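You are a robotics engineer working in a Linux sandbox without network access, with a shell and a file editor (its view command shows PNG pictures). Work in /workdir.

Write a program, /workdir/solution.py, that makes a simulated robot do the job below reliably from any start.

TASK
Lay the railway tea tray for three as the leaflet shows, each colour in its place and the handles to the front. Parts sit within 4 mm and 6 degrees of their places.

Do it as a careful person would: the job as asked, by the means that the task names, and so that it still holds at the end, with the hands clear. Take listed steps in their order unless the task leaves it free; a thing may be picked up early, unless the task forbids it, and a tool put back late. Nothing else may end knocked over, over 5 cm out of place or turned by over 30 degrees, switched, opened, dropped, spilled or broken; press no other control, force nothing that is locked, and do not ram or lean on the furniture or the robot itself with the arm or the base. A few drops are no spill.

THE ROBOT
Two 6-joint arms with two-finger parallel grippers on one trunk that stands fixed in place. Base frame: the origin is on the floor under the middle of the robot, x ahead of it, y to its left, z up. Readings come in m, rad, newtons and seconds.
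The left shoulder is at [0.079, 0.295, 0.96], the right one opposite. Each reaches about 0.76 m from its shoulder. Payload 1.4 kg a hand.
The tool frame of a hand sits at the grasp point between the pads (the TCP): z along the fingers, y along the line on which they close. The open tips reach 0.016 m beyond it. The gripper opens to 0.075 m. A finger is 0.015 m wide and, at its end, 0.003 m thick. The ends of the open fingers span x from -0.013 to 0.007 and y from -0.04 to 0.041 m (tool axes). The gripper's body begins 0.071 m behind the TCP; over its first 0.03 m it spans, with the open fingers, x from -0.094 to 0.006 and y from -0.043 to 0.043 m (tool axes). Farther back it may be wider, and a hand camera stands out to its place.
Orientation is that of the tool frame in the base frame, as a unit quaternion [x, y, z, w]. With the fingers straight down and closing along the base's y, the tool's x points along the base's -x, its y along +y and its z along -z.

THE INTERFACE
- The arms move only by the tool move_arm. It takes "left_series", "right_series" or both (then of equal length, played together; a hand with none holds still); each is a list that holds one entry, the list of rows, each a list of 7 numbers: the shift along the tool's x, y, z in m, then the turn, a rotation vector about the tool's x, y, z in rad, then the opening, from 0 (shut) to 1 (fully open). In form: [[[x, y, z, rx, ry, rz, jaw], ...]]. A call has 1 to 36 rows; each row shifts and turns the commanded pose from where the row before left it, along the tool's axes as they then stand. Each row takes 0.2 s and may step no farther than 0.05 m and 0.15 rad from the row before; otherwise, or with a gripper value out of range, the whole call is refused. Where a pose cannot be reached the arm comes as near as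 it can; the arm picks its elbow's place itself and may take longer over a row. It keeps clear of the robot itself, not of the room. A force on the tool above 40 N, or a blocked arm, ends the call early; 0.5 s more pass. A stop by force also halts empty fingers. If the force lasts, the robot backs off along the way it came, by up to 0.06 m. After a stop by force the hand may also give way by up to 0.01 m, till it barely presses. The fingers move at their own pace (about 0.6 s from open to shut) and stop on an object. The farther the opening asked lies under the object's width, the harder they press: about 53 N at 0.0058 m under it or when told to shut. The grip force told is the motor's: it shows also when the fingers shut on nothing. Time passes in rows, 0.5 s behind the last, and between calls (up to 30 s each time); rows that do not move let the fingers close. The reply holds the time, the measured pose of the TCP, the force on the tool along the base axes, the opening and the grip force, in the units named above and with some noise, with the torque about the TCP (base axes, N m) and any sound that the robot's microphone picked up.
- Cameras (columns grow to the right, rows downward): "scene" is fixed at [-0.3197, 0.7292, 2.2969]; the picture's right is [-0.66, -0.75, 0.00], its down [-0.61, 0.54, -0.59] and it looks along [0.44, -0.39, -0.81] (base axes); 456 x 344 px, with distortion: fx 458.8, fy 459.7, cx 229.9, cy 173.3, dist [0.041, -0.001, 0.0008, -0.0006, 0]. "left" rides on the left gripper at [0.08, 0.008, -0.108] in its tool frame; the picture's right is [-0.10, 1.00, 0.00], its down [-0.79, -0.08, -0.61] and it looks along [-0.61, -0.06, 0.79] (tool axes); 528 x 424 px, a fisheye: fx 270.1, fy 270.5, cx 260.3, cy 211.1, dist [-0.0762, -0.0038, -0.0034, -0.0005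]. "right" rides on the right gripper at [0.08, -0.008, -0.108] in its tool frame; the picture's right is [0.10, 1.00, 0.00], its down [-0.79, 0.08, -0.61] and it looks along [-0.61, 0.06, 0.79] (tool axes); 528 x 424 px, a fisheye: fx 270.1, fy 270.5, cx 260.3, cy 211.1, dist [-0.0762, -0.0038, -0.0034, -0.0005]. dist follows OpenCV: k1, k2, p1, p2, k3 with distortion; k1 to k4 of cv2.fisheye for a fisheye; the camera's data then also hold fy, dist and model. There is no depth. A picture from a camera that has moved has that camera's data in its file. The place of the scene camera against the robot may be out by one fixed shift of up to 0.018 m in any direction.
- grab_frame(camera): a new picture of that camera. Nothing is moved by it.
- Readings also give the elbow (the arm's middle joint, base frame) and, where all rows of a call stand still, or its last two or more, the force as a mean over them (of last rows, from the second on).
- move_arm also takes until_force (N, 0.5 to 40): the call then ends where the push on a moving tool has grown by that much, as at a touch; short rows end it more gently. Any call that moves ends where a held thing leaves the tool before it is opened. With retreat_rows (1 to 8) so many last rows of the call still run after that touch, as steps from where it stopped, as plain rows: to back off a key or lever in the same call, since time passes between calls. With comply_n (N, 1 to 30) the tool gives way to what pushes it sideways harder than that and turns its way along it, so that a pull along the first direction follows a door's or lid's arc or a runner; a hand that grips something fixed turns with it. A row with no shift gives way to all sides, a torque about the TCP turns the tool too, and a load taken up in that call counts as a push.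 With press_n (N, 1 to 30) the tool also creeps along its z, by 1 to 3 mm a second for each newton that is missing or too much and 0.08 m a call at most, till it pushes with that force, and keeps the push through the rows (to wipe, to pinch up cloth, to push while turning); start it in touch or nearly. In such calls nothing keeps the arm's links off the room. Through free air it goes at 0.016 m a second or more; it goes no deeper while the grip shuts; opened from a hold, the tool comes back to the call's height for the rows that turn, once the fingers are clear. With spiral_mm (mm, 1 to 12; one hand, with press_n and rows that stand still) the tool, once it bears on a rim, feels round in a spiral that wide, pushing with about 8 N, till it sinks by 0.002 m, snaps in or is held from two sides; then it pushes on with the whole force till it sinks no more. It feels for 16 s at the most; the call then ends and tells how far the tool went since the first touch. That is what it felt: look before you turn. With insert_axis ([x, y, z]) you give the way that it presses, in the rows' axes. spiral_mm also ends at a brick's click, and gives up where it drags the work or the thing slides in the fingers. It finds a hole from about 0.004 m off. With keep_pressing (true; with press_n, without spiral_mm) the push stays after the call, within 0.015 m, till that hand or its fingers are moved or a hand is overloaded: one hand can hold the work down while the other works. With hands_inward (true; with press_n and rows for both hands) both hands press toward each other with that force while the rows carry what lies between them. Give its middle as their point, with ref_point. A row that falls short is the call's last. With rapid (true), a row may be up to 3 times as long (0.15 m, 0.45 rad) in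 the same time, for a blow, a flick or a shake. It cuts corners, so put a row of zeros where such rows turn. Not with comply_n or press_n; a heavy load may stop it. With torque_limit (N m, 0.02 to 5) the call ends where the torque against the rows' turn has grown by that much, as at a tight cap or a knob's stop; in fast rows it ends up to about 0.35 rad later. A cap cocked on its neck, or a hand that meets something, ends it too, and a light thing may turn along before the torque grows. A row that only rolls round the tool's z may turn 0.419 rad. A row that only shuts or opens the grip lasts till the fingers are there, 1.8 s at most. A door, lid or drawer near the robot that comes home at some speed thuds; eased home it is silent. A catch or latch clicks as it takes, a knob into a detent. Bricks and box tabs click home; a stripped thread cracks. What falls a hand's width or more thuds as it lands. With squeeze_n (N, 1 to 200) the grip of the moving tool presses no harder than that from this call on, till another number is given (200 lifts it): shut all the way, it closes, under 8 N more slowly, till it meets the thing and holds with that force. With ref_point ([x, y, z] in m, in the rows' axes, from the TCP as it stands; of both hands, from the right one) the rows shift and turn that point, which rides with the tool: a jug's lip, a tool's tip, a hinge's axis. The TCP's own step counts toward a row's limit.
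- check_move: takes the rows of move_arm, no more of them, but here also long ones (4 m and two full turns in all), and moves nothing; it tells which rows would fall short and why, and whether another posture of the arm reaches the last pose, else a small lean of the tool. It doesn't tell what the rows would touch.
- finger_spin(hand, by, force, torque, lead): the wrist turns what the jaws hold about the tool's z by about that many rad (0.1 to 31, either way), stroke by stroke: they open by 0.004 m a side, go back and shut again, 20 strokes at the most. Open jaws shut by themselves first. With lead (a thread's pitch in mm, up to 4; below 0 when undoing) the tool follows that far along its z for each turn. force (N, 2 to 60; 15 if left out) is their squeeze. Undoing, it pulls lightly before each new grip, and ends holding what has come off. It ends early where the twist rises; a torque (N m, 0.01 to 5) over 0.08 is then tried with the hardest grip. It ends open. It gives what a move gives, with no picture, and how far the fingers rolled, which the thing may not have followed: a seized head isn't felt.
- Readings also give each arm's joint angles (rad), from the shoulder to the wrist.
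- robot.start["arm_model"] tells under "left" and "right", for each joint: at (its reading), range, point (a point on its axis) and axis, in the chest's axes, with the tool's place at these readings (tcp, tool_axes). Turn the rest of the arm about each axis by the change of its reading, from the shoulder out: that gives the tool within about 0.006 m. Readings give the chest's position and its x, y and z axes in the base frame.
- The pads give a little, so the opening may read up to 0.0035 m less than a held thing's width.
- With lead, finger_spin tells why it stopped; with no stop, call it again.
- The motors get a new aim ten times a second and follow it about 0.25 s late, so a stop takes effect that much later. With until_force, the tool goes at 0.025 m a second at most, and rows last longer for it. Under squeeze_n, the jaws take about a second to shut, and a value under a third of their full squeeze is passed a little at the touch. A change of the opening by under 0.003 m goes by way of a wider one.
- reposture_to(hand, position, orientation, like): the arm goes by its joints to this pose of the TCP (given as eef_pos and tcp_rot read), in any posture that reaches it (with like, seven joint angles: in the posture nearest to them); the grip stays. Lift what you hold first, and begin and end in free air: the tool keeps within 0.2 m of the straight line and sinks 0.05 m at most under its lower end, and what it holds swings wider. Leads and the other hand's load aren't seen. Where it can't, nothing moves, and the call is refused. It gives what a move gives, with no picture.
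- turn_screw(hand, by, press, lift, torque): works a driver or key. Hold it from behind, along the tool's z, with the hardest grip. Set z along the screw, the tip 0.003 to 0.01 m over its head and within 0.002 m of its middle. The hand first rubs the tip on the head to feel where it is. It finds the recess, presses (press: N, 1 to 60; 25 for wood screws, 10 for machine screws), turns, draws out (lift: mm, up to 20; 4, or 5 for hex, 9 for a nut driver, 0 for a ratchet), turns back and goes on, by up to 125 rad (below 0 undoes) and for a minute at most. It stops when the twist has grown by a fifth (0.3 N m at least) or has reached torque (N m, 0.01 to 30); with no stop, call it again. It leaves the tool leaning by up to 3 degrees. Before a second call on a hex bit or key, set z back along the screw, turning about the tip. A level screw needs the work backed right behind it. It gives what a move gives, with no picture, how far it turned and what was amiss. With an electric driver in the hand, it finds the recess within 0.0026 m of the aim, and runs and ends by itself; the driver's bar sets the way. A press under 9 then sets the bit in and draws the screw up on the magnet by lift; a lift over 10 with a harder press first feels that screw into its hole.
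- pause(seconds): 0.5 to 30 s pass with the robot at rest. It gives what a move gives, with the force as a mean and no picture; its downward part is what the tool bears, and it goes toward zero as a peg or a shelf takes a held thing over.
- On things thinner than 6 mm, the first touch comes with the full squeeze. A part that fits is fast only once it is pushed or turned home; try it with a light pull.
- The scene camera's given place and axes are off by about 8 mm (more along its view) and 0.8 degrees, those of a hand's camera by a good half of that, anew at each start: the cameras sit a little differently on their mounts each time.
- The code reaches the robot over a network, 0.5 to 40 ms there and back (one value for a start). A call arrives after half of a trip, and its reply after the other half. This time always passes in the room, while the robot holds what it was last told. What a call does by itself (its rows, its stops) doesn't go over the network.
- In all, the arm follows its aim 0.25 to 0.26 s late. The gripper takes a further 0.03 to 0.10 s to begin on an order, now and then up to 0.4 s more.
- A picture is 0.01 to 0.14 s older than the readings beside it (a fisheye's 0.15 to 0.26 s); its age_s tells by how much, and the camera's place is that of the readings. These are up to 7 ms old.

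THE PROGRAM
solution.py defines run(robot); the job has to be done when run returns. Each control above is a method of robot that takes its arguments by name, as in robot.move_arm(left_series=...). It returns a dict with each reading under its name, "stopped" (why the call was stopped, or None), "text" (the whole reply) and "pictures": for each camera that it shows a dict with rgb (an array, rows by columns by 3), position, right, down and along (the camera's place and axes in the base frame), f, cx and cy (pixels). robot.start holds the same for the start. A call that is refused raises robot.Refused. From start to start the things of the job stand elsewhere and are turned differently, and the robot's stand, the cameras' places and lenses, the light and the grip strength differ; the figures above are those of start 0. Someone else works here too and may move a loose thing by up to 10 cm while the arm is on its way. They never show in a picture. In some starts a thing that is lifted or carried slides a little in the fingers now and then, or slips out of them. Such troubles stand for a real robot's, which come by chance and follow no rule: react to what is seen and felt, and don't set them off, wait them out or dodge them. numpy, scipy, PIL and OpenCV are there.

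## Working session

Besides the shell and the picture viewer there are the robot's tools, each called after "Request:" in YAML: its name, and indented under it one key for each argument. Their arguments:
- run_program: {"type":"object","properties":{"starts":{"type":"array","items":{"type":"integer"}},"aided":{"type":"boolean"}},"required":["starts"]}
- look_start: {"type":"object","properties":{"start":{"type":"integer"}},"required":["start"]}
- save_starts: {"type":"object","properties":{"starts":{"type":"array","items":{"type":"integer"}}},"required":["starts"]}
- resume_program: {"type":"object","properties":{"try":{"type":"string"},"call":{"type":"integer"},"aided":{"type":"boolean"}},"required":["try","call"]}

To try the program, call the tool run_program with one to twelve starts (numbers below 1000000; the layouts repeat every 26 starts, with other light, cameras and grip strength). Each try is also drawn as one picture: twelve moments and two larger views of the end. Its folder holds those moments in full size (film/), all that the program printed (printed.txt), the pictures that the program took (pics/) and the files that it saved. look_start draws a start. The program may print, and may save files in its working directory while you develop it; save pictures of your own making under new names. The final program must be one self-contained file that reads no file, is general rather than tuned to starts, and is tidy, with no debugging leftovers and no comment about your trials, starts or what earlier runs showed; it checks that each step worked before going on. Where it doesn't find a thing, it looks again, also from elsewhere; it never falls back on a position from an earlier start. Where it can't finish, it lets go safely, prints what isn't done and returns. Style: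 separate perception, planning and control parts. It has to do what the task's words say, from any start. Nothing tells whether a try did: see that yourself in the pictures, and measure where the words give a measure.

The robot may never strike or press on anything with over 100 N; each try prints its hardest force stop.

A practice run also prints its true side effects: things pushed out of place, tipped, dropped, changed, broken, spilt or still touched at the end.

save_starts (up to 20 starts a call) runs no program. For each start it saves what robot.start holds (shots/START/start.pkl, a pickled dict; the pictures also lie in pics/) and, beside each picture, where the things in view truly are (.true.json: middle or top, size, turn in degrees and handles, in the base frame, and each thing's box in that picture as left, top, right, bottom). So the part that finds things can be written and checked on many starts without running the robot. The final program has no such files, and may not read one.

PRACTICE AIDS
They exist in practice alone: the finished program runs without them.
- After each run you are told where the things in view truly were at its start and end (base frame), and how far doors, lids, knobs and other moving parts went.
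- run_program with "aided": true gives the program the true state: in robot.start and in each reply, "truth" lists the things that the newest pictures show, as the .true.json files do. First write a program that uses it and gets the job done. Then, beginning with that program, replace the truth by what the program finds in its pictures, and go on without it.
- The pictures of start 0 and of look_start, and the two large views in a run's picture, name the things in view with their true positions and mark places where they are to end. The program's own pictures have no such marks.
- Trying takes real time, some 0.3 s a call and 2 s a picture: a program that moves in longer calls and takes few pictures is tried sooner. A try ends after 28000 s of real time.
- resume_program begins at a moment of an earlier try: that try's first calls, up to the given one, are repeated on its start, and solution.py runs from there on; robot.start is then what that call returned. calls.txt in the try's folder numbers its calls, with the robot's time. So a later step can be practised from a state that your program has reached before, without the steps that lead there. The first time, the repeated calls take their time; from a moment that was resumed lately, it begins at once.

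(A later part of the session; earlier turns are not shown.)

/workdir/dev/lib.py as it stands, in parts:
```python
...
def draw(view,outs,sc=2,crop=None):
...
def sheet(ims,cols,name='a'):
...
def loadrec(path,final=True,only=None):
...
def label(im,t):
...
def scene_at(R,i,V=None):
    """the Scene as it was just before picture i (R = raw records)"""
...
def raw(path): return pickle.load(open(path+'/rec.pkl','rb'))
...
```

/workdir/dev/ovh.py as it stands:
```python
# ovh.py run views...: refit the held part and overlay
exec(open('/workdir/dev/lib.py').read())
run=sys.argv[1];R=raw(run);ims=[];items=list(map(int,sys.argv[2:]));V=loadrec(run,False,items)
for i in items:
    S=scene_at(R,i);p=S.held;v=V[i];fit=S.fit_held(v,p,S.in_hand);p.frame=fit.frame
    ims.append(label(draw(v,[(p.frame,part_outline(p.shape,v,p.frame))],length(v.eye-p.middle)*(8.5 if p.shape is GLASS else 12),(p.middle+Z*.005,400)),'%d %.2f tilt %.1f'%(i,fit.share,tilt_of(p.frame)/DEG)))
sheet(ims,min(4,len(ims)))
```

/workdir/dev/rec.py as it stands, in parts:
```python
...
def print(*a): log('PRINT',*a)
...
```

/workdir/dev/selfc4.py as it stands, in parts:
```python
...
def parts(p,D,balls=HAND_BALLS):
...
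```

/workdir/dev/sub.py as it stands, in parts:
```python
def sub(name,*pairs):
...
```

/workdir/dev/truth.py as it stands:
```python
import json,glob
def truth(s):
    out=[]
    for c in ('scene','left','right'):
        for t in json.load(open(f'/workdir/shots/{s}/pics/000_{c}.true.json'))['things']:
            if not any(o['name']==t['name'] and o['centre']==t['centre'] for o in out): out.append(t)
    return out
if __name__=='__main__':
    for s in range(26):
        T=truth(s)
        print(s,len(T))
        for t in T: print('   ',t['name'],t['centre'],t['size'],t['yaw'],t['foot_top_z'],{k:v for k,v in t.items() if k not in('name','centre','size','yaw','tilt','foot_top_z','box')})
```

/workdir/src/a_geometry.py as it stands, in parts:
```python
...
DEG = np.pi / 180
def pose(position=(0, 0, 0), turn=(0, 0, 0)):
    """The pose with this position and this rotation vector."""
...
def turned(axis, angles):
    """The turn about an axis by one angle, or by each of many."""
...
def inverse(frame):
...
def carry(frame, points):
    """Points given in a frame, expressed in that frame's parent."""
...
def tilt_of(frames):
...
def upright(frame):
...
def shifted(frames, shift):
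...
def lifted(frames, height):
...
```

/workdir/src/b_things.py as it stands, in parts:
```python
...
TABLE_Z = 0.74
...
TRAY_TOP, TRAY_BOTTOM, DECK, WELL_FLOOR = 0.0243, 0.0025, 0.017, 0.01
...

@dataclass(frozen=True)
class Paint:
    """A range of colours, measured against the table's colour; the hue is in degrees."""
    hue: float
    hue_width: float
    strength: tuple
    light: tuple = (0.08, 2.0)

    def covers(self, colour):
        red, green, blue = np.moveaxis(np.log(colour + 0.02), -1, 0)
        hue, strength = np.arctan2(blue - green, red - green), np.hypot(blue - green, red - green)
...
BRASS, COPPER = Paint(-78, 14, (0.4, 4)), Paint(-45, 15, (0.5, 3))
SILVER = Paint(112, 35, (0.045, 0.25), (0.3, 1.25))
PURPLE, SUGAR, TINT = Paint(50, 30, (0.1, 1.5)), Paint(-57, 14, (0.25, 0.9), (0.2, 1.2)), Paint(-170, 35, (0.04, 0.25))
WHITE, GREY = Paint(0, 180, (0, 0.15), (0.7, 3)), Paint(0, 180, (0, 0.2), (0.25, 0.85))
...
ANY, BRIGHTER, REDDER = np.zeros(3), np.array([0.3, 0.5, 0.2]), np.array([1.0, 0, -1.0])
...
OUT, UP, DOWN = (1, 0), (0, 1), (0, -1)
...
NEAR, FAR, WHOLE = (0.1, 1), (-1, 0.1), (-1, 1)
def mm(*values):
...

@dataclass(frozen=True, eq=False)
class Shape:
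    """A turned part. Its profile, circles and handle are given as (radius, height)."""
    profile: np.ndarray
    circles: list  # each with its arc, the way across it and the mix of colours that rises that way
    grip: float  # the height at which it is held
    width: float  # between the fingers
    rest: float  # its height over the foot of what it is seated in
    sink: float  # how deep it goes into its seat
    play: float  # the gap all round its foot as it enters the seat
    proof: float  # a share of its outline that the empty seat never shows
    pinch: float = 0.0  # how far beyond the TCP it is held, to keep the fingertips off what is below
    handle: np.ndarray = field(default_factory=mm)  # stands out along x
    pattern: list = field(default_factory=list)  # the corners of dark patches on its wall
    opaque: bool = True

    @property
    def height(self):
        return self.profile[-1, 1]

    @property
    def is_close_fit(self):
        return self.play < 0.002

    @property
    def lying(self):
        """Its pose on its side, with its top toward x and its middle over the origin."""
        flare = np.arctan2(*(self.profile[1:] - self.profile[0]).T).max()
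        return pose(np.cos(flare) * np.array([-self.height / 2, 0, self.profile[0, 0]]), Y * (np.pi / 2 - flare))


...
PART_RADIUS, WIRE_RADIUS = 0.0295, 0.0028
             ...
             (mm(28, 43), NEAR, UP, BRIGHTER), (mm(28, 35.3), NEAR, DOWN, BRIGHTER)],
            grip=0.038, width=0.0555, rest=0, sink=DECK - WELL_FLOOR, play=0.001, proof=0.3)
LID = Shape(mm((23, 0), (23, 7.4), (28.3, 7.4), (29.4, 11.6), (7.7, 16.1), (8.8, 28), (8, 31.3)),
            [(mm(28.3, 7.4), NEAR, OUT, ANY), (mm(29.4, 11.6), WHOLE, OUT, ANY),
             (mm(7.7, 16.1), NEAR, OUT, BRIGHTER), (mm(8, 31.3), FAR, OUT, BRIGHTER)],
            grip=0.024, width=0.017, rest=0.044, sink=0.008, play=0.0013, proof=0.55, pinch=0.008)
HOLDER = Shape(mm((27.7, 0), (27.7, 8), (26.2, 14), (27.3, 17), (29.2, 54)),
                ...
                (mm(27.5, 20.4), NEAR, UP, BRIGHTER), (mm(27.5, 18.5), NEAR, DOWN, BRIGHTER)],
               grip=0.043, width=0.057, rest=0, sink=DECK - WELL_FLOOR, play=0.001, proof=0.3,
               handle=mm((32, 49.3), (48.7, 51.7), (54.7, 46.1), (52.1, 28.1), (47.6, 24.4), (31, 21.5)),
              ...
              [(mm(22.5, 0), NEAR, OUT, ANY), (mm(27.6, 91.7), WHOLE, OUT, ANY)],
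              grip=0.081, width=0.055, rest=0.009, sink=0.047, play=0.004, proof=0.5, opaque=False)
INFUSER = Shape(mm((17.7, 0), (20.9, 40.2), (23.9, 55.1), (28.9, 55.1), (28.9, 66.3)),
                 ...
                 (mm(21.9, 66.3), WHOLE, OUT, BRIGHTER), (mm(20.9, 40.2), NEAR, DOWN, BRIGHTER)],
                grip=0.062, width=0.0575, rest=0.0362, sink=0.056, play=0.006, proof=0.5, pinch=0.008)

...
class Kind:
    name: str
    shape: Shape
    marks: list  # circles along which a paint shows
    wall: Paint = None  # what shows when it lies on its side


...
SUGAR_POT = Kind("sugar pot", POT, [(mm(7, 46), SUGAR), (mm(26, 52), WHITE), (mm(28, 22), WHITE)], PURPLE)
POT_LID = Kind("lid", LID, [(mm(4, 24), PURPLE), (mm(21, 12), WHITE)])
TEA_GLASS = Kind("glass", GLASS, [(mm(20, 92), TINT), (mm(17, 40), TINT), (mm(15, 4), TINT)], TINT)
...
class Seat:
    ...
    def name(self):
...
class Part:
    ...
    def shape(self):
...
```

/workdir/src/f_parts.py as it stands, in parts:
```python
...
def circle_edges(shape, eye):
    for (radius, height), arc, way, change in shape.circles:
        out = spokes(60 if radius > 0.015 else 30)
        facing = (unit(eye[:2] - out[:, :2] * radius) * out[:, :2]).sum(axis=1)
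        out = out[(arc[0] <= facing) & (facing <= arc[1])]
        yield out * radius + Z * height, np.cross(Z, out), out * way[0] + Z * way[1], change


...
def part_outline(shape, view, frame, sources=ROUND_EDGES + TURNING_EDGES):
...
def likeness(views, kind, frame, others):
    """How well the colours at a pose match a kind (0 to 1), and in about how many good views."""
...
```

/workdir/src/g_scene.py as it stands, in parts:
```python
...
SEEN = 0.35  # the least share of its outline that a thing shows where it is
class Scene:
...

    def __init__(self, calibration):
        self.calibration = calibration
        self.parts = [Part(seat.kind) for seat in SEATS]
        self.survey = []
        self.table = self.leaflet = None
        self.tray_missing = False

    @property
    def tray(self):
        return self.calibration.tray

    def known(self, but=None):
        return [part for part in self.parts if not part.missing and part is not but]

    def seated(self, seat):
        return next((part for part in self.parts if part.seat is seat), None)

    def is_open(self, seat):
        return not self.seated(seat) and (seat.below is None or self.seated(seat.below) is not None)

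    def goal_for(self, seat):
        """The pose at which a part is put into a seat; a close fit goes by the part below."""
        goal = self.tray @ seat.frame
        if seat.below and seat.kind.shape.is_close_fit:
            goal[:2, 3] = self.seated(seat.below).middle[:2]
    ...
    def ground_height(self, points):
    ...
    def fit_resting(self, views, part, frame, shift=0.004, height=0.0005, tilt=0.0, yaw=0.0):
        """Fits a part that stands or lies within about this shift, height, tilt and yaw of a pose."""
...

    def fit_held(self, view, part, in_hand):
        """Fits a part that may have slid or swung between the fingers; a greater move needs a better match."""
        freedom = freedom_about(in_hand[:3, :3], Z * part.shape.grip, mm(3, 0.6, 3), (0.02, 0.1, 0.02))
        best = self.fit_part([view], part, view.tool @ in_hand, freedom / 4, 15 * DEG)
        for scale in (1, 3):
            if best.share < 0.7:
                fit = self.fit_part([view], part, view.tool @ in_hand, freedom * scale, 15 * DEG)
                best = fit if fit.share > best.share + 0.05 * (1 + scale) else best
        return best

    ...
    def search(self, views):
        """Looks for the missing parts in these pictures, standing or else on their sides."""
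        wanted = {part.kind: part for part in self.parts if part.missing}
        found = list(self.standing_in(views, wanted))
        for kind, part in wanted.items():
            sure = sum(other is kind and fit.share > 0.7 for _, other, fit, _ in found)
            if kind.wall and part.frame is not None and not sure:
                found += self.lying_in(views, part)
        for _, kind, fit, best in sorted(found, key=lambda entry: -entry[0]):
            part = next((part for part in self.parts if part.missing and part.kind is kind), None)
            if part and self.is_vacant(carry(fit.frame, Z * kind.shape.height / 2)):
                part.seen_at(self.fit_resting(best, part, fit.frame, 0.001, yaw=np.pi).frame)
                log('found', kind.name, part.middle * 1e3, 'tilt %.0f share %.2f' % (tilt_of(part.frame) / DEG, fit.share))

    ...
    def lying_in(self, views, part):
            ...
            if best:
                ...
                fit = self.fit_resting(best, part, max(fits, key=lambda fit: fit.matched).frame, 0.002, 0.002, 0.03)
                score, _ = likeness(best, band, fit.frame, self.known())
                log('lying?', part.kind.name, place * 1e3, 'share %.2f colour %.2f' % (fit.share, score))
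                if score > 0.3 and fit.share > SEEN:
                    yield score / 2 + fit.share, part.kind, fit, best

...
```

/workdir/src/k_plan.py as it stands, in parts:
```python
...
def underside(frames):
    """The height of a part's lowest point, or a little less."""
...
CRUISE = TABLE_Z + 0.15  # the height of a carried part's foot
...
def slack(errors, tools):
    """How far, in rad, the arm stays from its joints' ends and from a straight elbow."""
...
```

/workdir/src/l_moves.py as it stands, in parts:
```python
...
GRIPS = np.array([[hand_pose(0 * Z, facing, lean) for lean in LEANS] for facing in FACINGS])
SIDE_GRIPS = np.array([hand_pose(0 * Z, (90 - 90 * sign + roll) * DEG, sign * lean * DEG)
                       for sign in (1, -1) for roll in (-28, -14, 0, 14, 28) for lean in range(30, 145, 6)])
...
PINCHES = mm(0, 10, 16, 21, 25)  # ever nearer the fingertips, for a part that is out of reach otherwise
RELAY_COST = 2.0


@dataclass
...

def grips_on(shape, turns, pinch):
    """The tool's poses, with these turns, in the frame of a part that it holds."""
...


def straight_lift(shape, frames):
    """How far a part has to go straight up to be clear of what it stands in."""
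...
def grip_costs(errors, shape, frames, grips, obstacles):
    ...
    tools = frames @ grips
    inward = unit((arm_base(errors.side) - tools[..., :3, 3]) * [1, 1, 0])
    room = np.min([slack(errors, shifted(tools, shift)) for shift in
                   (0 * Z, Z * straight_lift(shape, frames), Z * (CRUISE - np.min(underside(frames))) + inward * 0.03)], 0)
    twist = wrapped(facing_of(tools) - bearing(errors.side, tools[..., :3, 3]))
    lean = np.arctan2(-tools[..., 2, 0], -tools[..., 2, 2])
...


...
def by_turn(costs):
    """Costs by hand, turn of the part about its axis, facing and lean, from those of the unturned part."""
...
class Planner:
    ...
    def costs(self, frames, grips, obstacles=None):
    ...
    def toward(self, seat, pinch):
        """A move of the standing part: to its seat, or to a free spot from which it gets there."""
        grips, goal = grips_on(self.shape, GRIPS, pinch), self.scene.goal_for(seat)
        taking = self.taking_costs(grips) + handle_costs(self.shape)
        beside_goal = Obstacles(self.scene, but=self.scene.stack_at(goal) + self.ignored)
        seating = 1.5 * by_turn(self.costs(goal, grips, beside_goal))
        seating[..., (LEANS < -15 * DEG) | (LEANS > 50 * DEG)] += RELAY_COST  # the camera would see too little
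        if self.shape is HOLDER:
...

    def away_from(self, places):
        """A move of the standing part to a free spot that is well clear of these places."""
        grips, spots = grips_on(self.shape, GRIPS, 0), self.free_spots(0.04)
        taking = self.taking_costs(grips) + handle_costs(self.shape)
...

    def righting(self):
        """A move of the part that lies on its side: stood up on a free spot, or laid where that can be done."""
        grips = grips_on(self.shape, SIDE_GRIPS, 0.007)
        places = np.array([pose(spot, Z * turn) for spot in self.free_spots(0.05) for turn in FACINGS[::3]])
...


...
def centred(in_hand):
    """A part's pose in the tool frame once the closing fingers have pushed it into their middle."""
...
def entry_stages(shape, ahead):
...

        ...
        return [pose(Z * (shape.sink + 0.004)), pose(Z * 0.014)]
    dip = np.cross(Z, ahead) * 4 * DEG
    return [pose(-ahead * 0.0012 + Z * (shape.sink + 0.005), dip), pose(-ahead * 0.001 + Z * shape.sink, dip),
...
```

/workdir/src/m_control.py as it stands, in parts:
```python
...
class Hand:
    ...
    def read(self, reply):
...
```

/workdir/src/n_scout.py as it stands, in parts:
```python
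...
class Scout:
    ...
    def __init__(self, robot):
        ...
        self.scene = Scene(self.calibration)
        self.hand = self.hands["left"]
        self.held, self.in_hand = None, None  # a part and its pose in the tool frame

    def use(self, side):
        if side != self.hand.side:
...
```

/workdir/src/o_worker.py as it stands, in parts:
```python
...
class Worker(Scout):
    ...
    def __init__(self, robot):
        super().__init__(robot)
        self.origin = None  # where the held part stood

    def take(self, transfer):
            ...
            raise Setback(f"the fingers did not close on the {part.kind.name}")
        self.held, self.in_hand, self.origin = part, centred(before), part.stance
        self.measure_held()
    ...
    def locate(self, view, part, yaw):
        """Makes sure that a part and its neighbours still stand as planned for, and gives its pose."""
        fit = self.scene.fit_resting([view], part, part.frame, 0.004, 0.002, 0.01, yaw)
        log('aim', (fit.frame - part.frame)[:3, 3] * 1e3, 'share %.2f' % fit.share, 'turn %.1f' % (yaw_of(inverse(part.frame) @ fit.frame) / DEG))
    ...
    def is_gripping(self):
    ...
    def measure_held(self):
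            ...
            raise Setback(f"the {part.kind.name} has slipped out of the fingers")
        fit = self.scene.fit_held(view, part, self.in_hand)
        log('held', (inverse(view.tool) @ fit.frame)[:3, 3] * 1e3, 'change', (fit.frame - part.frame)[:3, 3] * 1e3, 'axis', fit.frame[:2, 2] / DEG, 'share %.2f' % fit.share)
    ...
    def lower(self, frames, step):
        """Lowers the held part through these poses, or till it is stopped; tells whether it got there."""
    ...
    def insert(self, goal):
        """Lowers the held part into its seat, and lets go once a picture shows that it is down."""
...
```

```bash
cd /workdir && cat dev/sub.py && grep -n "underside\|\.grip\b\|\.width\|\.pinch\|\.lying\b" src/*.py | cut -c1-170; cat dev/lib.py dev/t_lying.py dev/layouts.py
```

```text
def sub(name,*pairs):
    import glob
    p=glob.glob(f'/workdir/src/{name}*.py')[0];s=open(p).read()
    for a,b in zip(pairs[::2],pairs[1::2]):
        assert s.count(a)==1,(name,s.count(a),a[:60])
        s=s.replace(a,b)
    open(p,'w').write(s)
src/b_things.py:197:        hold = pose(Z * self.shape.grip)
src/g_scene.py:105:        freedom = freedom_about(in_hand[:3, :3], Z * part.shape.grip, mm(3, 0.6, 3), (0.02, 0.1, 0.02))
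src/g_scene.py:194:                fits = [self.fit_resting(best, part, pose(place, Z * yaw) @ part.shape.lying, 0.01)
src/k_plan.py:14:def underside(frames):
src/l_moves.py:27:    return pose(Z * shape.grip) @ turns @ pose(-Z * max(pinch, shape.pinch))
src/l_moves.py:32:    return 0.03 if np.min(underside(frames)) < TABLE_Z + 0.005 else shape.sink + 0.02
src/l_moves.py:40:                   (0 * Z, Z * straight_lift(shape, frames), Z * (CRUISE - np.min(underside(frames))) + inward * 0.03)], 0)
src/l_moves.py:139:        goals = np.array([places, places @ self.shape.lying])
src/n_scout.py:35:        below = tool[2, 3] - underside(tool @ self.in_hand) if self.held else 0.02
src/o_worker.py:20:        grip = part.stance @ transfer.grip
src/o_worker.py:24:        grip = self.locate(self.look(), part, 15 * DEG) @ transfer.grip
src/o_worker.py:28:        hand.glide(self.locate(self.look(), part, 15 * DEG) @ transfer.grip, 0.002)
src/o_worker.py:32:        hand.grip(0, squeeze_n=self.SQUEEZE)
src/o_worker.py:34:        if abs(hand.opening - part.shape.width) > 0.006:
src/o_worker.py:58:        return self.held is not None and abs(self.hand.opening - self.held.shape.width) < 0.008
src/o_worker.py:140:        hand.grip(FULL_OPENING)
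src/o_worker.py:151:            self.lower([lifted(frame, self.scene.ground_height(frame[:3, 3]) - underside(frame))], 0.005)
src/p_job.py:40:    log('=====', seat.name, transfer.side, 'lean %.0f' % (np.arctan2(-transfer.grip[2, 0], -transfer.grip[2, 2]) / DEG), 'cost %.1f' % transfer.cost, tran
src/p_job.py:41:    grip = transfer.side, part.stance @ transfer.grip
import glob,pickle,sys,time
for f in sorted(glob.glob('/workdir/src/[a-z]_*.py')): exec(compile(open(f).read(),f,'exec'))
np.set_printoptions(precision=2,suppress=True,linewidth=190)
_lens={}
def mkview(r,h,errors,prev=None):
    p=r['pictures'][h];m=r['move']
    if not _lens: _lens[0]=Fisheye(p)
    C=pose(p['position']);C[:3,:3]=np.array([p['right'],p['down'],p['along']]).T
    M=C@inverse(camera_mount(h));M[:3,3]=m[h+'_eef_pos'];q=joints_for(h,M)
    hd=np.zeros(6) if prev is None else np.nan_to_num(np.tanh((q-joints_for(h,between(tool_pose(h,q),tool_pose(h,prev.joints),.15)))/.004))
    v=View(p['rgb'],_lens[0],errors,q,hd,m[h+'_opening']);v.rgb=p['rgb'];v.truth=r.get('truth');return v
def loadviews(path,cal):
    L=pickle.load(open(path+'/log.pkl','rb'));V={h:[] for h in SIDES}
    for r in L:
        for h in SIDES:
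            if h in r['pictures']: V[h].append(mkview(r,h,cal.errors[h],V[h][-1] if V[h] else None))
    return V
def draw(view,outs,sc=2,crop=None):
    im=cv2.resize(np.clip(255*(view.colour/1.5).clip(0)**.8,0,255).astype('u1')[...,::-1],None,fx=sc,fy=sc,interpolation=cv2.INTER_CUBIC)
    for k,(frame,o) in enumerate(outs):
        for u in view.pixels(carry(frame,o.points if hasattr(o,'points') else o)):
            cv2.circle(im,tuple(int(a) for a in np.round(((u+.5)*sc-.5)*8)),5,[(0,255,0),(255,0,255),(0,255,255)][k%3],-1,cv2.LINE_AA,3)
    if crop is not None:
        c,w=crop;c=(view.pixels(c)+.5)*sc;im=cv2.getRectSubPix(im,(w,w),(float(c[0]),float(c[1])))
    return np.ascontiguousarray(im[::-1,::-1])
def sheet(ims,cols,name='a'):
    ims=list(ims)
    while len(ims)%cols: ims.append(ims[0]*0)
    cv2.imwrite(f'/workdir/view/{name}.png',np.vstack([np.hstack(ims[i:i+cols]) for i in range(0,len(ims),cols)]))
import json
def loadrec(path,final=True,only=None):
    R=pickle.load(open(path+'/rec.pkl','rb'));out=[];lens={}
    for s in SIDES:
        p=json.load(open(f'{path}/pics/000_{s}.json'));p['rgb']=np.zeros((424,528,3));lens[s]=Fisheye(p)
    last={r['side']:r['errors'] for r in R}
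    for i,r in enumerate(R):
        if only is not None and i not in only: out.append(None);continue
        rgb=cv2.imdecode(r['rgb'],1)
        v=View(rgb,lens[r['side']],ArmErrors(r['side'],last[r['side']] if final else r['errors']),r['joints'],r['heading'],r['opening'])
        v.rgb,v.truth,v.tag,v.t,v.number,v.tray=rgb,r['truth'],r['tag'],r['t'],i,(R[-1] if final else r)['tray'];out.append(v)
    return out
def label(im,t):
    cv2.putText(im,str(t),(3,14),0,0.5,(0,255,255),1);return im
def scene_at(R,i,V=None):
    """the Scene as it was just before picture i (R = raw records)"""
    cal=Calibration();cal.tray=R[i]['tray'];S=Scene(cal);st=R[i]['state']
    for r in R[:i+1]: cal.errors[r['side']]=ArmErrors(r['side'],r['errors'])
    for p,(f,m,s) in zip(S.parts,st['parts']): p.lost,p.frame,p.missing,p.seat=f is None,f,m,None if s is None else SEATS[s]
    S.table=cal.tray;S.leaflet=st['leaflet'];S.held=None if st['held'] is None else S.parts[st['held']];S.in_hand=st['in_hand'];return S
def raw(path): return pickle.load(open(path+'/rec.pkl','rb'))
def log(*a): print(*a)
exec(open('/workdir/dev/layouts.py').read().split("if __name__")[0])
rng=np.random.default_rng(int(sys.argv[1]))
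def routes(S,t):
    p=t.part;E=S.calibration.errors[t.side];O=Obstacles(S,[p]);a,b=p.stance@t.grip,t.goal@t.grip;ih=inverse(t.grip)
    up=lambda x:perch(E,x,CRUISE+x[2,3]-underside(x@ih));vp=viewpoints(E,p.middle,Obstacles(S))
    return (not vp or route(E,vp[0][1],perch(E,a,CRUISE+.02),O) is not None) and route(E,up(a),up(b),O,ih) is not None
for n in range(int(sys.argv[2])):
    s=rng.choice([0,1,2,3,4,5,6,7,10,11,12,13,14,15,16,17,19,20,21,22,23]);S=scene_of(layout(s));k=rng.integers(5,11)
    if any(p.missing for p in S.parts): continue
    for p,seat in zip(S.parts[:k],SEATS): p.frame,p.seat=S.tray@seat.frame,seat
    p=S.parts[k];yaw=rng.uniform(0,6.28);place=p.frame[:3,3]+turned(Z,yaw)[:3,0]*.06
    p.frame=pose(place,Z*yaw)@p.shape.lying
    if Obstacles(S,[p]).gap(np.array(p.posts)[:,:3]-Z*.04).min()<.03: continue
    r=min(length((place-arm_base(x))[:2]) for x in SIDES);txt='';t0=time.time()
    for j in range(3):
        t=plan_move(S,p,SEATS[k])
        if t is None: txt+='NONE';break
        w=p.stance@t.grip;txt+='%s%d>%d(%.0f)%s '%(t.side[0],np.arctan2(-w[2,0],-w[2,2])/DEG,np.arctan2(-t.grip[2,0],-t.grip[2,2])/DEG,t.cost,'' if routes(S,t) else 'ROUTE');p.frame=t.goal
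        if not p.is_lying: break
    print(s,p.kind.name[-5:],'r%.2f'%r,'y%d'%(yaw/DEG),txt,'%.0fs'%(time.time()-t0),end=' | ',flush=True)
exec(open('/workdir/dev/lib.py').read())
sys.path.insert(0,'/workdir/dev')
from truth import truth
import os
KINDS={s.kind.name:s.kind for s in SEATS}
def kind_of(n): return KINDS.get(n.replace(' glass holder',' holder').replace(' tea infuser',' infuser').replace('tea glass','glass').replace('sugar pot lid','lid'))
def true_frame(t):
    f=pose([*t['centre'][:2],t['foot_top_z'][0]],Z*(t['yaw']-90)*DEG)
    return f@pose(-X*.0145) if 'holder' in t['name'] else f@turned(Z,np.pi)@pose(-X*.0965) if t['name']=='leaflet' else f@turned(Z,np.pi)
def layout(s):
    f=f'/workdir/dev/lay/{s}.json'
    return json.load(open(f)) if os.path.exists(f) else truth(s)
def scene_of(T):
    cal=Calibration();cal.tray=true_frame([t for t in T if t['name']=='well tray'][0]);S=Scene(cal);S.table=cal.tray;S.is_table=lambda p:np.ones(len(p),bool)
    for t in T:
        if t['name']=='leaflet': S.leaflet=true_frame(t)
        p=next((p for p in S.parts if p.missing and p.kind is kind_of(t['name'])),None)
        if p: p.seen_at(true_frame(t))
    if S.leaflet is None: S.leaflet=cal.tray@pose(X*.16)
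    return S
def dry(S):
    out=[];cal=S.calibration
    for seat in SEATS:
        ps=[p for p in S.known() if p.kind is seat.kind and p.seat is None];txt=''
        if not ps: continue
        for k in range(4):
            pl=[(plan_move(S,p,seat),p) for p in ps];pl=[x for x in pl if x[0]]
            if not pl: txt+='NONE';break
            t,p=min(pl,key=lambda x:x[0].cost);ps=[p];E=cal.errors[t.side];O=Obstacles(S,[p])
            a,b=upright(p.frame)@t.grip,t.goal@t.grip;h=CRUISE+p.shape.grip;park=polar_pose(t.side,*PARKED)
            vp=viewpoints(E,p.middle,Obstacles(S))
            ok=[bool(vp) and route(E,park,vp[0][1],O) is not None,bool(vp) and route(E,vp[0][1],perch(E,a,CRUISE+.02),O) is not None,route(E,perch(E,a,h),perch(E,b,h),O,inverse(t.grip)) is not None,route(E,perch(E,b,h),park,O) is not None]
            txt+='%s%d(%.0f)%s'%(t.side[0].upper(),round(np.arctan2(-t.grip[2,0],-t.grip[2,2])/DEG),t.cost,'' if all(ok) else 'ROUTE'+str([int(o) for o in ok]));p.frame=t.goal
            if t.final: p.seat=seat;break
        out.append(seat.kind.name[:3]+':'+txt)
    return ' '.join(out)
if __name__=='__main__':
    for s in map(int,sys.argv[1:]) if len(sys.argv)>1 else range(26):
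        t=time.time();print(s,dry(scene_of(layout(s))),'%.0fs'%(time.time()-t),flush=True)
```

```bash
cd /workdir && cp -r src /tmp/src_020 && cat > /tmp/e1.py <<'EOF'
import sys;sys.path.insert(0,'/workdir/dev')
from sub import sub
sub('b_',
'''@dataclass(frozen=True, eq=False)
class Shape:''','''@dataclass(frozen=True)
class Hold:
    """Where the fingers close on a part."""
    height: float
    width: float
    pinch: float = 0.0  # how far beyond the TCP that is, to keep the fingertips off what is below


@dataclass(frozen=True, eq=False)
class Shape:''',
'''    grip: float  # the height at which it is held
    width: float  # between the fingers
''','''    hold: Hold
''',
'''    pinch: float = 0.0  # how far beyond the TCP it is held, to keep the fingertips off what is below
    handle''','''    fallen: float  # its tilt when it has fallen over
    righted: float = 0.0  # the tilt at which it is then let go to come onto its foot
    fallen_hold: Hold = None
    handle''',
'''    @property
    def lying(self):
        """Its pose on its side, with its top toward x and its middle over the origin."""
        flare = np.arctan2(*(self.profile[1:] - self.profile[0]).T).max()
        return pose(np.cos(flare) * np.array([-self.height / 2, 0, self.profile[0, 0]]), Y * (np.pi / 2 - flare))
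''','''    def underside(self, frames):
        """The height of its lowest point at one pose, or at each of many."""
        (radii, heights), tilt = self.profile.T, tilt_of(frames)[..., None]
        return frames[..., 2, 3] + (heights * np.cos(tilt) - radii * np.sin(tilt)).min(axis=-1)

    def tipped(self, tilt):
        """Its pose on the ground with its top tipped toward x and its middle over the origin."""
        frame = turned(Y, tilt) @ pose(-Z * self.height / 2)
        return lifted(frame, -self.underside(frame))

    def is_steady(self, frame):
        return min(tilt_of(frame), abs(tilt_of(frame) - self.fallen)) < 20 * DEG
''',
'''            grip=0.038, width=0.0555, rest=0, sink=DECK - WELL_FLOOR, play=0.001, proof=0.3)''',
'''            Hold(*mm(38, 55.5)), rest=0, sink=DECK - WELL_FLOOR, play=0.001, proof=0.3, fallen=90 * DEG)''',
'''            grip=0.024, width=0.017, rest=0.044, sink=0.008, play=0.0013, proof=0.55, pinch=0.008)''',
'''            Hold(*mm(24, 17, 8)), rest=0.044, sink=0.008, play=0.0013, proof=0.55, fallen=137 * DEG,
            righted=62 * DEG, fallen_hold=Hold(*mm(9.5, 58)))''',
'''               grip=0.043, width=0.057, rest=0, sink=DECK - WELL_FLOOR, play=0.001, proof=0.3,''',
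'''               Hold(*mm(43, 57)), rest=0, sink=DECK - WELL_FLOOR, play=0.001, proof=0.3, fallen=88.4 * DEG,''',
'''              grip=0.081, width=0.055, rest=0.009, sink=0.047, play=0.004, proof=0.5, opaque=False)''',
'''              Hold(*mm(81, 55)), rest=0.009, sink=0.047, play=0.004, proof=0.5, fallen=86.6 * DEG, opaque=False)''',
'''                grip=0.062, width=0.0575, rest=0.0362, sink=0.056, play=0.006, proof=0.5, pinch=0.008)''',
'''                Hold(*mm(62, 57.5, 8)), rest=0.0362, sink=0.056, play=0.006, proof=0.5, fallen=78.5 * DEG)''',
'''    wall: Paint = None  # what shows when it lies on its side''','''    wall: Paint = None  # what shows when it has fallen over''',
'''POT_LID = Kind("lid", LID, [(mm(4, 24), PURPLE), (mm(21, 12), WHITE)])''','''POT_LID = Kind("lid", LID, [(mm(4, 24), PURPLE), (mm(21, 12), WHITE)], CHINA)''',
'''SILVER = Paint(112, 35, (0.045, 0.25), (0.3, 1.25))''','''SILVER, CHINA = Paint(112, 35, (0.045, 0.25), (0.3, 1.25)), Paint(108, 35, (0.03, 0.25), (0.55, 1.4))''',
'''    @property
    def stance(self):
        """The pose for which it is gripped: a slight tilt is left to the closing fingers."""
        hold = pose(Z * self.shape.grip)
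        return self.frame if self.is_lying else upright(self.frame @ hold) @ inverse(hold)
''','''    @property
    def hold(self):
        return self.is_lying and self.shape.fallen_hold or self.shape.hold

    @property
    def stance(self):
        """The pose for which it is gripped: a slight tilt is left to the closing fingers."""
        pivot = pose(Z * self.hold.height)
        return self.frame if self.is_lying else upright(self.frame @ pivot) @ inverse(pivot)
''')
sub('f_','''        out = out[(arc[0] <= facing) & (facing <= arc[1])]
''','''        out = out[(arc[0] <= facing) & (facing <= arc[1]) | (eye[2] < height)]
''')
sub('g_',
'''    def fit_held(self, view, part, in_hand):''','''    def fit_either_way(self, views, part, frame, *freedom):
        """Fits a resting part; one that has fallen over may also lie the other way round."""
        fit = self.fit_resting(views, part, frame, *freedom)
        if tilt_of(frame) < 45 * DEG:
            return fit
        middle = pose(carry(fit.frame, Z * part.shape.height / 2))
        other = self.fit_resting(views, part, middle @ turned(Z, np.pi) @ inverse(middle) @ fit.frame, 0.005, 0.002)
        return other if other.share > 1.15 * fit.share else fit

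    def fit_held(self, view, part, in_hand, hold):''',
'Z * part.shape.grip, mm','Z * hold.height, mm',
'''            if kind.wall and part.frame is not None and not sure:''','''            if part.frame is not None and not sure:''',
'''                fits = [self.fit_resting(best, part, pose(place, Z * yaw) @ part.shape.lying, 0.01)
                        for yaw in np.arange(0, 360, 30) * DEG]
                fit = self.fit_resting(best, part, max(fits, key=lambda fit: fit.matched).frame, 0.002, 0.002, 0.03)
''','''                fits = [self.fit_resting(best, part, pose(place, Z * yaw) @ part.shape.tipped(part.shape.fallen), 0.01)
                        for yaw in np.arange(0, 360, 30) * DEG]
                fit = self.fit_either_way(best, part, max(fits, key=lambda fit: fit.matched).frame, 0.002, 0.002, 0.03)
''')
sub('k_','''def underside(frames):
    """The height of a part's lowest point, or a little less."""
    return frames[..., 2, 3] - PART_RADIUS * np.sin(tilt_of(frames))


''','')
sub('l_','''def grips_on(shape, turns, pinch):''','''def grips_on(hold, turns, pinch):''',
'''pose(Z * shape.grip) @ turns @ pose(-Z * max(pinch, shape.pinch))''','''pose(Z * hold.height) @ turns @ pose(-Z * max(pinch, hold.pinch))''',
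'''    return 0.03 if np.min(underside(frames)) < TABLE_Z''','''    return 0.03 if np.min(shape.underside(frames)) < TABLE_Z''',
'''    room = np.min([slack(errors, shifted(tools, shift)) for shift in
                   (0 * Z, Z * straight_lift(shape, frames), Z * (CRUISE - np.min(underside(frames))) + inward * 0.03)], 0)
''','''    shifts = 0 * Z, Z * straight_lift(shape, frames), Z * (CRUISE - np.min(shape.underside(frames))) + inward * 0.03
    room = np.min([slack(errors, shifted(tools, shift)) for shift in shifts], axis=0)
''',
'''grips, goal = grips_on(self.shape, GRIPS, pinch)''','''grips, goal = grips_on(self.part.hold, GRIPS, pinch)''',
'''        seating = 1.5 * by_turn(self.costs(goal, grips, beside_goal))
''','''        entering = self.costs(goal, turned(Y, DIP * self.shape.is_close_fit) @ grips)
        seating = 1.5 * by_turn(np.where(np.isfinite(entering), self.costs(goal, grips, beside_goal), np.inf))
''',
'''grips_on(self.shape, GRIPS, 0)''','''grips_on(self.part.hold, GRIPS, 0)''',
'''grips_on(self.shape, SIDE_GRIPS, 0.007)''','''grips_on(self.part.hold, SIDE_GRIPS, 0.007)''',
'''np.array([places, places @ self.shape.lying])''','''np.array([places @ self.shape.tipped(tilt) for tilt in (self.shape.righted, self.shape.fallen)])''',
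'''RELAY_COST = 2.0
''','''RELAY_COST = 2.0
DIP = 4 * DEG  # of the far edge of a part that enters a close fit
''',
'''np.cross(Z, ahead) * 4 * DEG''','''np.cross(Z, ahead) * DIP''')
sub('l_','''        entering = self.costs(goal, turned(Y, DIP * self.shape.is_close_fit) @ grips)
''','''        entering = self.costs(goal, grips @ turned(Y, DIP * self.shape.is_close_fit))
''')
sub('n_','''underside(tool @ self.in_hand)''','''self.held.shape.underside(tool @ self.in_hand)''')
sub('o_','''        self.origin = None  # where the held part stood''','''        self.hold, self.origin = None, None  # how the held part was taken, and from where''',
'''part.shape.width) > 0.006''','''part.hold.width) > 0.006''',
'''        self.held, self.in_hand, self.origin = part, centred(before), part.stance''','''        self.held, self.in_hand, self.hold, self.origin = part, centred(before), part.hold, part.stance''',
'''self.scene.fit_resting([view], part, part.frame, 0.004''','''self.scene.fit_either_way([view], part, part.frame, 0.004''',
'''self.held.shape.width) < 0.008''','''self.hold.width) < 0.008''',
'''fit_held(view, part, self.in_hand)''','''fit_held(view, part, self.in_hand, self.hold)''',
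'''        hand = self.hand
        if self.held:
            self.held.frame, self.held.missing = hand.tool @ self.in_hand, not self.is_gripping()
''','''        hand, part = self.hand, self.held
        if part:
            part.frame = hand.tool @ self.in_hand
            part.missing = not (self.is_gripping() and part.shape.is_steady(part.frame))
''',
'''            self.lower([lifted(frame, self.scene.ground_height(frame[:3, 3]) - underside(frame))], 0.005)
        if self.hand.jaw < 1:''','''            self.lower([lifted(frame, self.scene.ground_height(frame[:3, 3]) - self.held.shape.underside(frame))], 0.005)
        if self.held or self.hand.jaw < 1:''')
EOF
python /tmp/e1.py && sed -i 's/underside(x@ih)/p.shape.underside(x@ih)/; s/p.shape.lying/p.shape.tipped(p.shape.fallen)/' dev/t_lying.py && sed -i 's/p.shape.grip/p.hold.height/' dev/layouts.py && grep -n "shape.grip\|\.width\|fit_held" dev/*.py | cut -c1-120; cat dev/rec.py
cat > dev/t_find.py <<'EOF'
# t_find.py run part views... : search for a part in these views
exec(open('/workdir/dev/lib.py').read())
run='/workdir/runs/'+sys.argv[1];k=int(sys.argv[2]);ims=[]
R=raw(run)
for grp in sys.argv[3:]:
    ids=[int(a) for a in grp.split(',')];V=loadrec(run,final=False,only=ids);S=scene_at(R,ids[0]);p=S.parts[k];p.missing=True;p.seat=None;t=time.time()
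    S.search([V[i] for i in ids]);print('%.1fs'%(time.time()-t),p.missing,[(x['name'],np.round(np.array(x.get('middle',x.get('centre',[0])))*1e3)) for x in V[ids[0]].truth or [] if p.kind.name.split()[-1] in x['name']][:1])
    for i in ids: ims.append(label(draw(V[i],[(p.frame,part_outline(p.shape,V[i],p.frame))],3,(p.middle,330)),i))
sheet(ims,4)
EOF
python dev/t_find.py 020_start8 1 45,46 235 45 46
```

```text
dev/ovh.py:5:    S=scene_at(R,i);p=S.held;v=V[i];fit=S.fit_held(v,p,S.in_hand);p.frame=fit.frame
dev/p_old.py:39:        above = perch(hand.errors, clear, CRUISE + (self.held.shape.grip if self.held else 0.02))
dev/p_old.py:120:        over = shape.height - shape.grip + 0.032
dev/p_old.py:132:        if abs(hand.opening - shape.width) > 0.004:
dev/p_old.py:153:        if abs(self.hand.opening - part.shape.width) > 0.008:
dev/p_old.py:171:        self.travel(perch(self.hand.errors, self.holding_at(goal), CRUISE + self.held.shape.grip))
dev/t_held.py:20:        fit=S.fit_held(v,p,ih);ih=inverse(v.tool)@fit.frame;e=against(p,fit.frame,r,M)
dev/t_held2.py:11:        fit=S.fit_held(v,p,ih);ih=inverse(v.tool)@fit.frame;e=against(p,fit.frame,r,M)


# ---- development recorder ----
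import pickle as _pk, time as _time, builtins as _bi
_REC=[];_MOV=[];_ST={'t':0,'n':0}
def log(*a): _bi.print('[%4.0f #%d v%d]'%(_ST['t'],_ST['n'],len(_REC)-1),*a,file=open('log.txt','a'))
def print(*a): log('PRINT',*a)
np.set_printoptions(precision=1,suppress=True,linewidth=200)
class _Robot:
    def __init__(s,r): s.r=r;s.start=r.start;s.Refused=r.Refused;s.truth=r.start.get('truth')
    def __getattr__(s,n):
        def f(**k):
            r=getattr(s.r,n)(**k);s.last=r;_ST['n']+=1;_ST['t']=r.get('time_s',_ST['t']);s.truth=r.get('truth',s.truth)
            x=[l for l in r['text'].split('\n') if not l.startswith(('left_','right_','chest','time_s','taken','left joints allow','right joints allow','head pan'))]
            if x or r['stopped']: log('REPLY',r['stopped'],x)
            return r
        return f
_look=Hand.look
def _look2(self):
    v=_look(self);v.number=len(_REC);J=_ST.get('job')
    st=None if J is None else dict(parts=[(None if p.frame is None else p.frame.copy(),p.missing,SEATS.index(p.seat) if p.seat else None) for p in J.scene.parts],held=J.scene.parts.index(J.held) if J.held else None,in_hand=J.in_hand,leaflet=J.scene.leaflet,nsurvey=len(J.scene.survey))
    _REC.append(dict(side=self.side,rgb=cv2.imencode('.png',self.robot.last['pictures'][self.side]['rgb'])[1],joints=v.joints,heading=v.heading,opening=v.opening,errors=self.errors.values,tray=self.calibration.tray,truth=self.robot.last.get('truth'),tag=_ST.get('tag'),t=_ST['t'],state=st,call=_ST['n']))
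    return v
Hand.look=_look2
_send=Hand.send
def _send2(self,commands,*a,**k):
    d=dict(side=self.side,q0=self.joints,c0=self.command,cs=np.array(commands),opening=self.opening,opt=k)
    try: return _send(self,commands,*a,**k)
    finally: _MOV.append(dict(d,q1=self.joints,n=_ST['n'],force=self.force))
Hand.send=_send2
_init=Worker.__init__
def _init2(self,r): _init(self,r);_ST['job']=self
Worker.__init__=_init2
_run=run
def run(robot):
    t=_time.process_time()
    try: _run(_Robot(robot))
    finally: log('END cpu %.0f'%(_time.process_time()-t));_pk.dump(_REC,open('rec.pkl','wb'));_pk.dump(_MOV,open('mov.pkl','wb'))
lying? lid [343.32 326.44 740.  ] share 0.51 colour 1.00
lying? lid [351.67 554.42 740.  ] share 0.27 colour 0.01
found lid [357.42 315.06 757.44] tilt 137 share 0.51
1.3s False [('sugar pot lid', array([350., 315., 756.]))]
lying? lid [359.31 318.41 740.  ] share 0.63 colour 0.61
lying? lid [347.63 526.43 740.  ] share 0.14 colour 0.21
lying? lid [391.69 566.36 740.  ] share 0.00 colour 0.18
lying? green infuser [463.09 170.25 740.  ] share 0.86 colour 0.71
lying? green infuser [531.1  182.15 740.  ] share 0.85 colour 0.75
lying? green infuser [583.79 630.07 740.  ] share 0.21 colour 0.62
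found green infuser [498.43 171.76 764.53] tilt 79 share 0.85
found lid [357.89 315.23 757.83] tilt 137 share 0.63
3.9s False [('sugar pot lid', array([350., 316., 756.]))]
lying? lid [343.33 330.44 740.  ] share 0.44 colour 0.99
lying? lid [542.82  -1.87 757.  ] share 0.69 colour 0.50
found lid [355.05 317.02 757.44] tilt 136 share 0.44
1.0s False [('sugar pot lid', array([350., 315., 756.]))]
lying? lid [343.32 326.44 740.  ] share 0.63 colour 0.99
lying? lid [351.67 554.42 740.  ] share 0.27 colour 0.06
lying? lid [538.82  -5.86 757.  ] share 0.69 colour 0.50
found lid [357.45 314.69 757.75] tilt 137 share 0.63
1.4s False [('sugar pot lid', array([350., 315., 756.]))]
```

View /workdir/view/a.png

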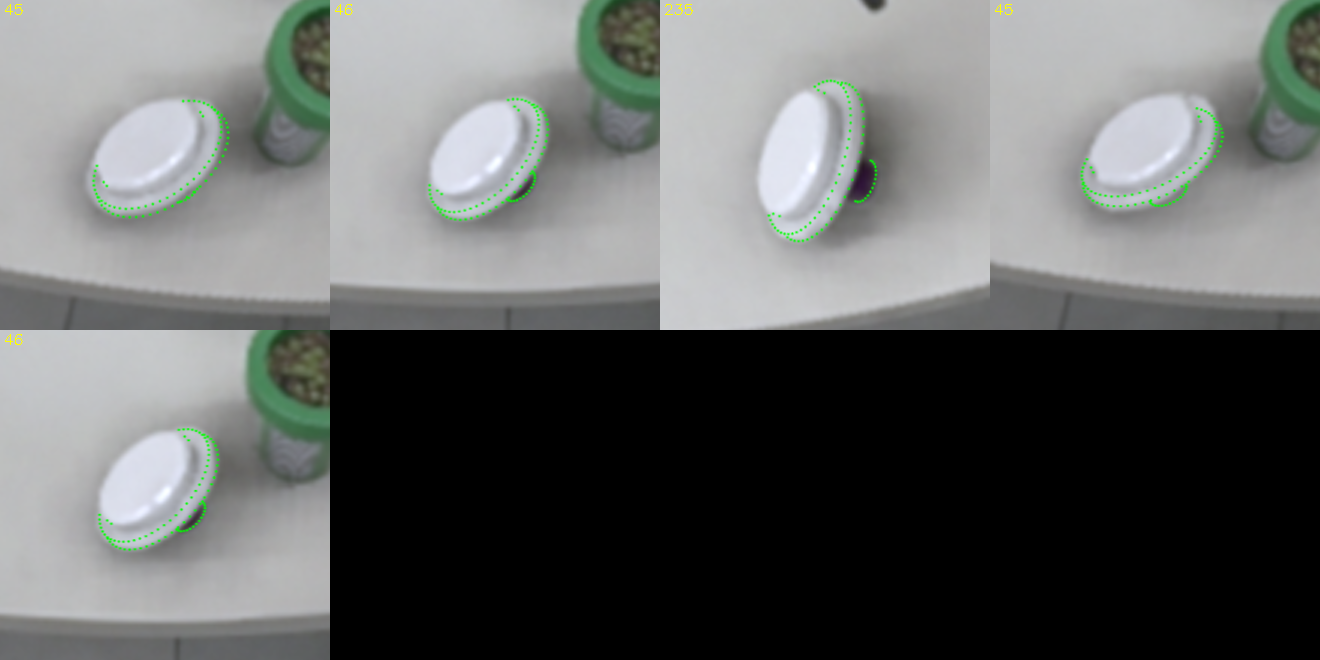

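```bash
cd /workdir && cat > /tmp/e2.py <<'EOF'
import sys;sys.path.insert(0,'/workdir/dev')
from sub import sub
sub('b_','''            [(mm(28.3, 7.4), NEAR, OUT, ANY), (mm(29.4, 11.6), WHOLE, OUT, ANY),
''','''            [(mm(22.5, 0), NEAR, OUT, ANY), (mm(28.3, 7.4), NEAR, OUT, ANY), (mm(29.4, 11.6), WHOLE, OUT, ANY),
''','mm((23, 0), (23, 7.4)','mm((22.5, 0), (23, 7.4)')
sub('g_','''                score, _ = likeness(best, band''','''                score, seen = likeness(best, band''','''if score > 0.3 and fit.share > SEEN:''','''if score > 0.3 and seen > 0.2 and fit.share > SEEN:''',
"'share %.2f colour %.2f' % (fit.share, score)","'share %.2f colour %.2f %.1f' % (fit.share, score, seen)")
EOF
python /tmp/e2.py; python dev/t_find.py 020_start8 1 45,46 235 45 | grep -v green
```

```text
lying? lid [343.32 326.44 740.  ] share 0.58 colour 1.00 2.2
lying? lid [351.67 554.42 740.  ] share 0.15 colour 0.22 1.6
found lid [357.92 314.4  756.06] tilt 136 share 0.58
1.8s False [('sugar pot lid', array([350., 315., 756.]))]
lying? lid [359.31 318.41 740.  ] share 0.61 colour 0.61 1.5
lying? lid [347.63 526.43 740.  ] share 0.16 colour 0.38 0.9
lying? lid [391.69 566.36 740.  ] share 0.10 colour 0.02 0.5
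found lid [358.17 315.75 754.97] tilt 136 share 0.61
4.2s False [('sugar pot lid', array([350., 316., 756.]))]
lying? lid [343.33 330.44 740.  ] share 0.64 colour 0.99 1.1
lying? lid [542.82  -1.87 757.  ] share 0.55 colour 0.89 0.1
found lid [355.93 316.38 759.09] tilt 139 share 0.64
1.3s False [('sugar pot lid', array([350., 315., 756.]))]
```

View /workdir/view/a.png

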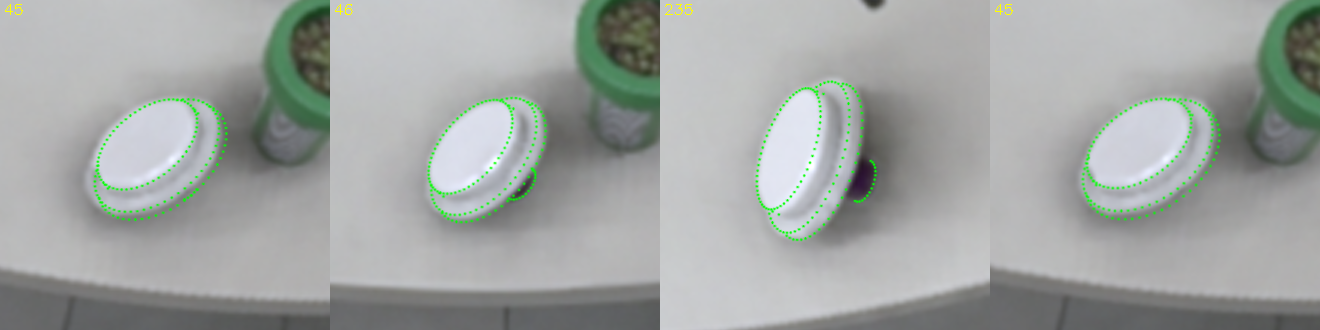

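```bash
cd /workdir && sed -i 's/fit_held(v,p,ih)/fit_held(v,p,ih,p.shape.hold)/' dev/t_held2.py && sed -i 's/fit_held(v,p,S.in_hand)/fit_held(v,p,S.in_hand,p.hold)/' dev/ovh.py && (python dev/t_held2.py runs/018_start{1,2,3,4} 2>&1 | tail -12 | cut -c1-200) & cd /workdir; python dev/layouts.py 2>&1 | cut -c1-75; wait
```

```text
0 sug:R30(3) lid:R38(2) sil:R30(5) bra:L20(5)R30(2) cop:R20(3) gla:L30(1) g
1 sug:R30(3) lid:L46(3) sil:R38(4) bra:L20(2) cop:R20(5)L30(3) gla:L30(1) g
2 sug:R30(4) lid:L30(1) sil:R20(4)L20(2) bra:L20(3) cop:R20(2) gla:L30(1) g
3 sug:R30(3) lid:L38(2) sil:L10(3) bra:L20(2) cop:R20(2) gla:L20(0) gla:L20
4 sug:R20(3) lid:R20(1) sil:R-10(9)R20(2) bra:L10(5) cop:R10(4) gla:R20(0) 
5 sug:R30(4) lid:L38(2) sil:L20(3) bra:L30(2) cop:R30(3) gla:L30(1) gla:L46
6 sug:R30(3) lid:L30(2) sil:L20(2) bra:L20(2) cop:R20(2) gla:L20(0) gla:R30
7 sug:R30(4) lid:L38(3) sil:R30(5)L20(2) bra:L20(2) cop:R20(2) gla:L20(1) g
Traceback (most recent call last):
  File "/workdir/dev/layouts.py", line 39, in <module>
    t=time.time();print(s,dry(scene_of(layout(s))),'%.0fs'%(time.time()-t),
                              ~~~~~~~~^^^^^^^^^^^
  File "/workdir/dev/layouts.py", line 14, in scene_of
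    cal=Calibration();cal.tray=true_frame([t for t in T if t['name']=='well
                                          ~~~~~~~~~~~~~~~~~~~~~~~~~~~~~~~~~
IndexError: list index out of range
    4 [10.75 -0.53 -0.29  0.59 -0.02  0.75]
    6 [18.06 -0.44  0.09  0.8   0.19  0.83]
    1 [27.98 -0.1  -0.5  -0.03  0.32  0.8 ]
    1 [35.78 -1.16 -0.77  0.49  0.3   0.87]
glass 12 sd [0.49 0.56 1.29 0.86] max [1.68 1.15 4.7  2.07]
    7 [18.98 -0.72  0.02 -0.13  0.02  0.81]
    5 [29.99 -0.47 -0.33 -1.03  0.65  0.86]
infuser 12 sd [0.49 0.54 0.31 0.2 ] max [1.31 1.1  0.76 0.45]
    1 [10.37  0.2  -1.06 -0.4  -0.11  0.6 ]
    3 [20.19 -0.6   0.14 -0.04  0.36  0.83]
    7 [30.01 -0.71 -0.26 -0.07  0.19  0.79]
    1 [37.81 -0.4   0.34 -0.46  0.34  0.78]
```

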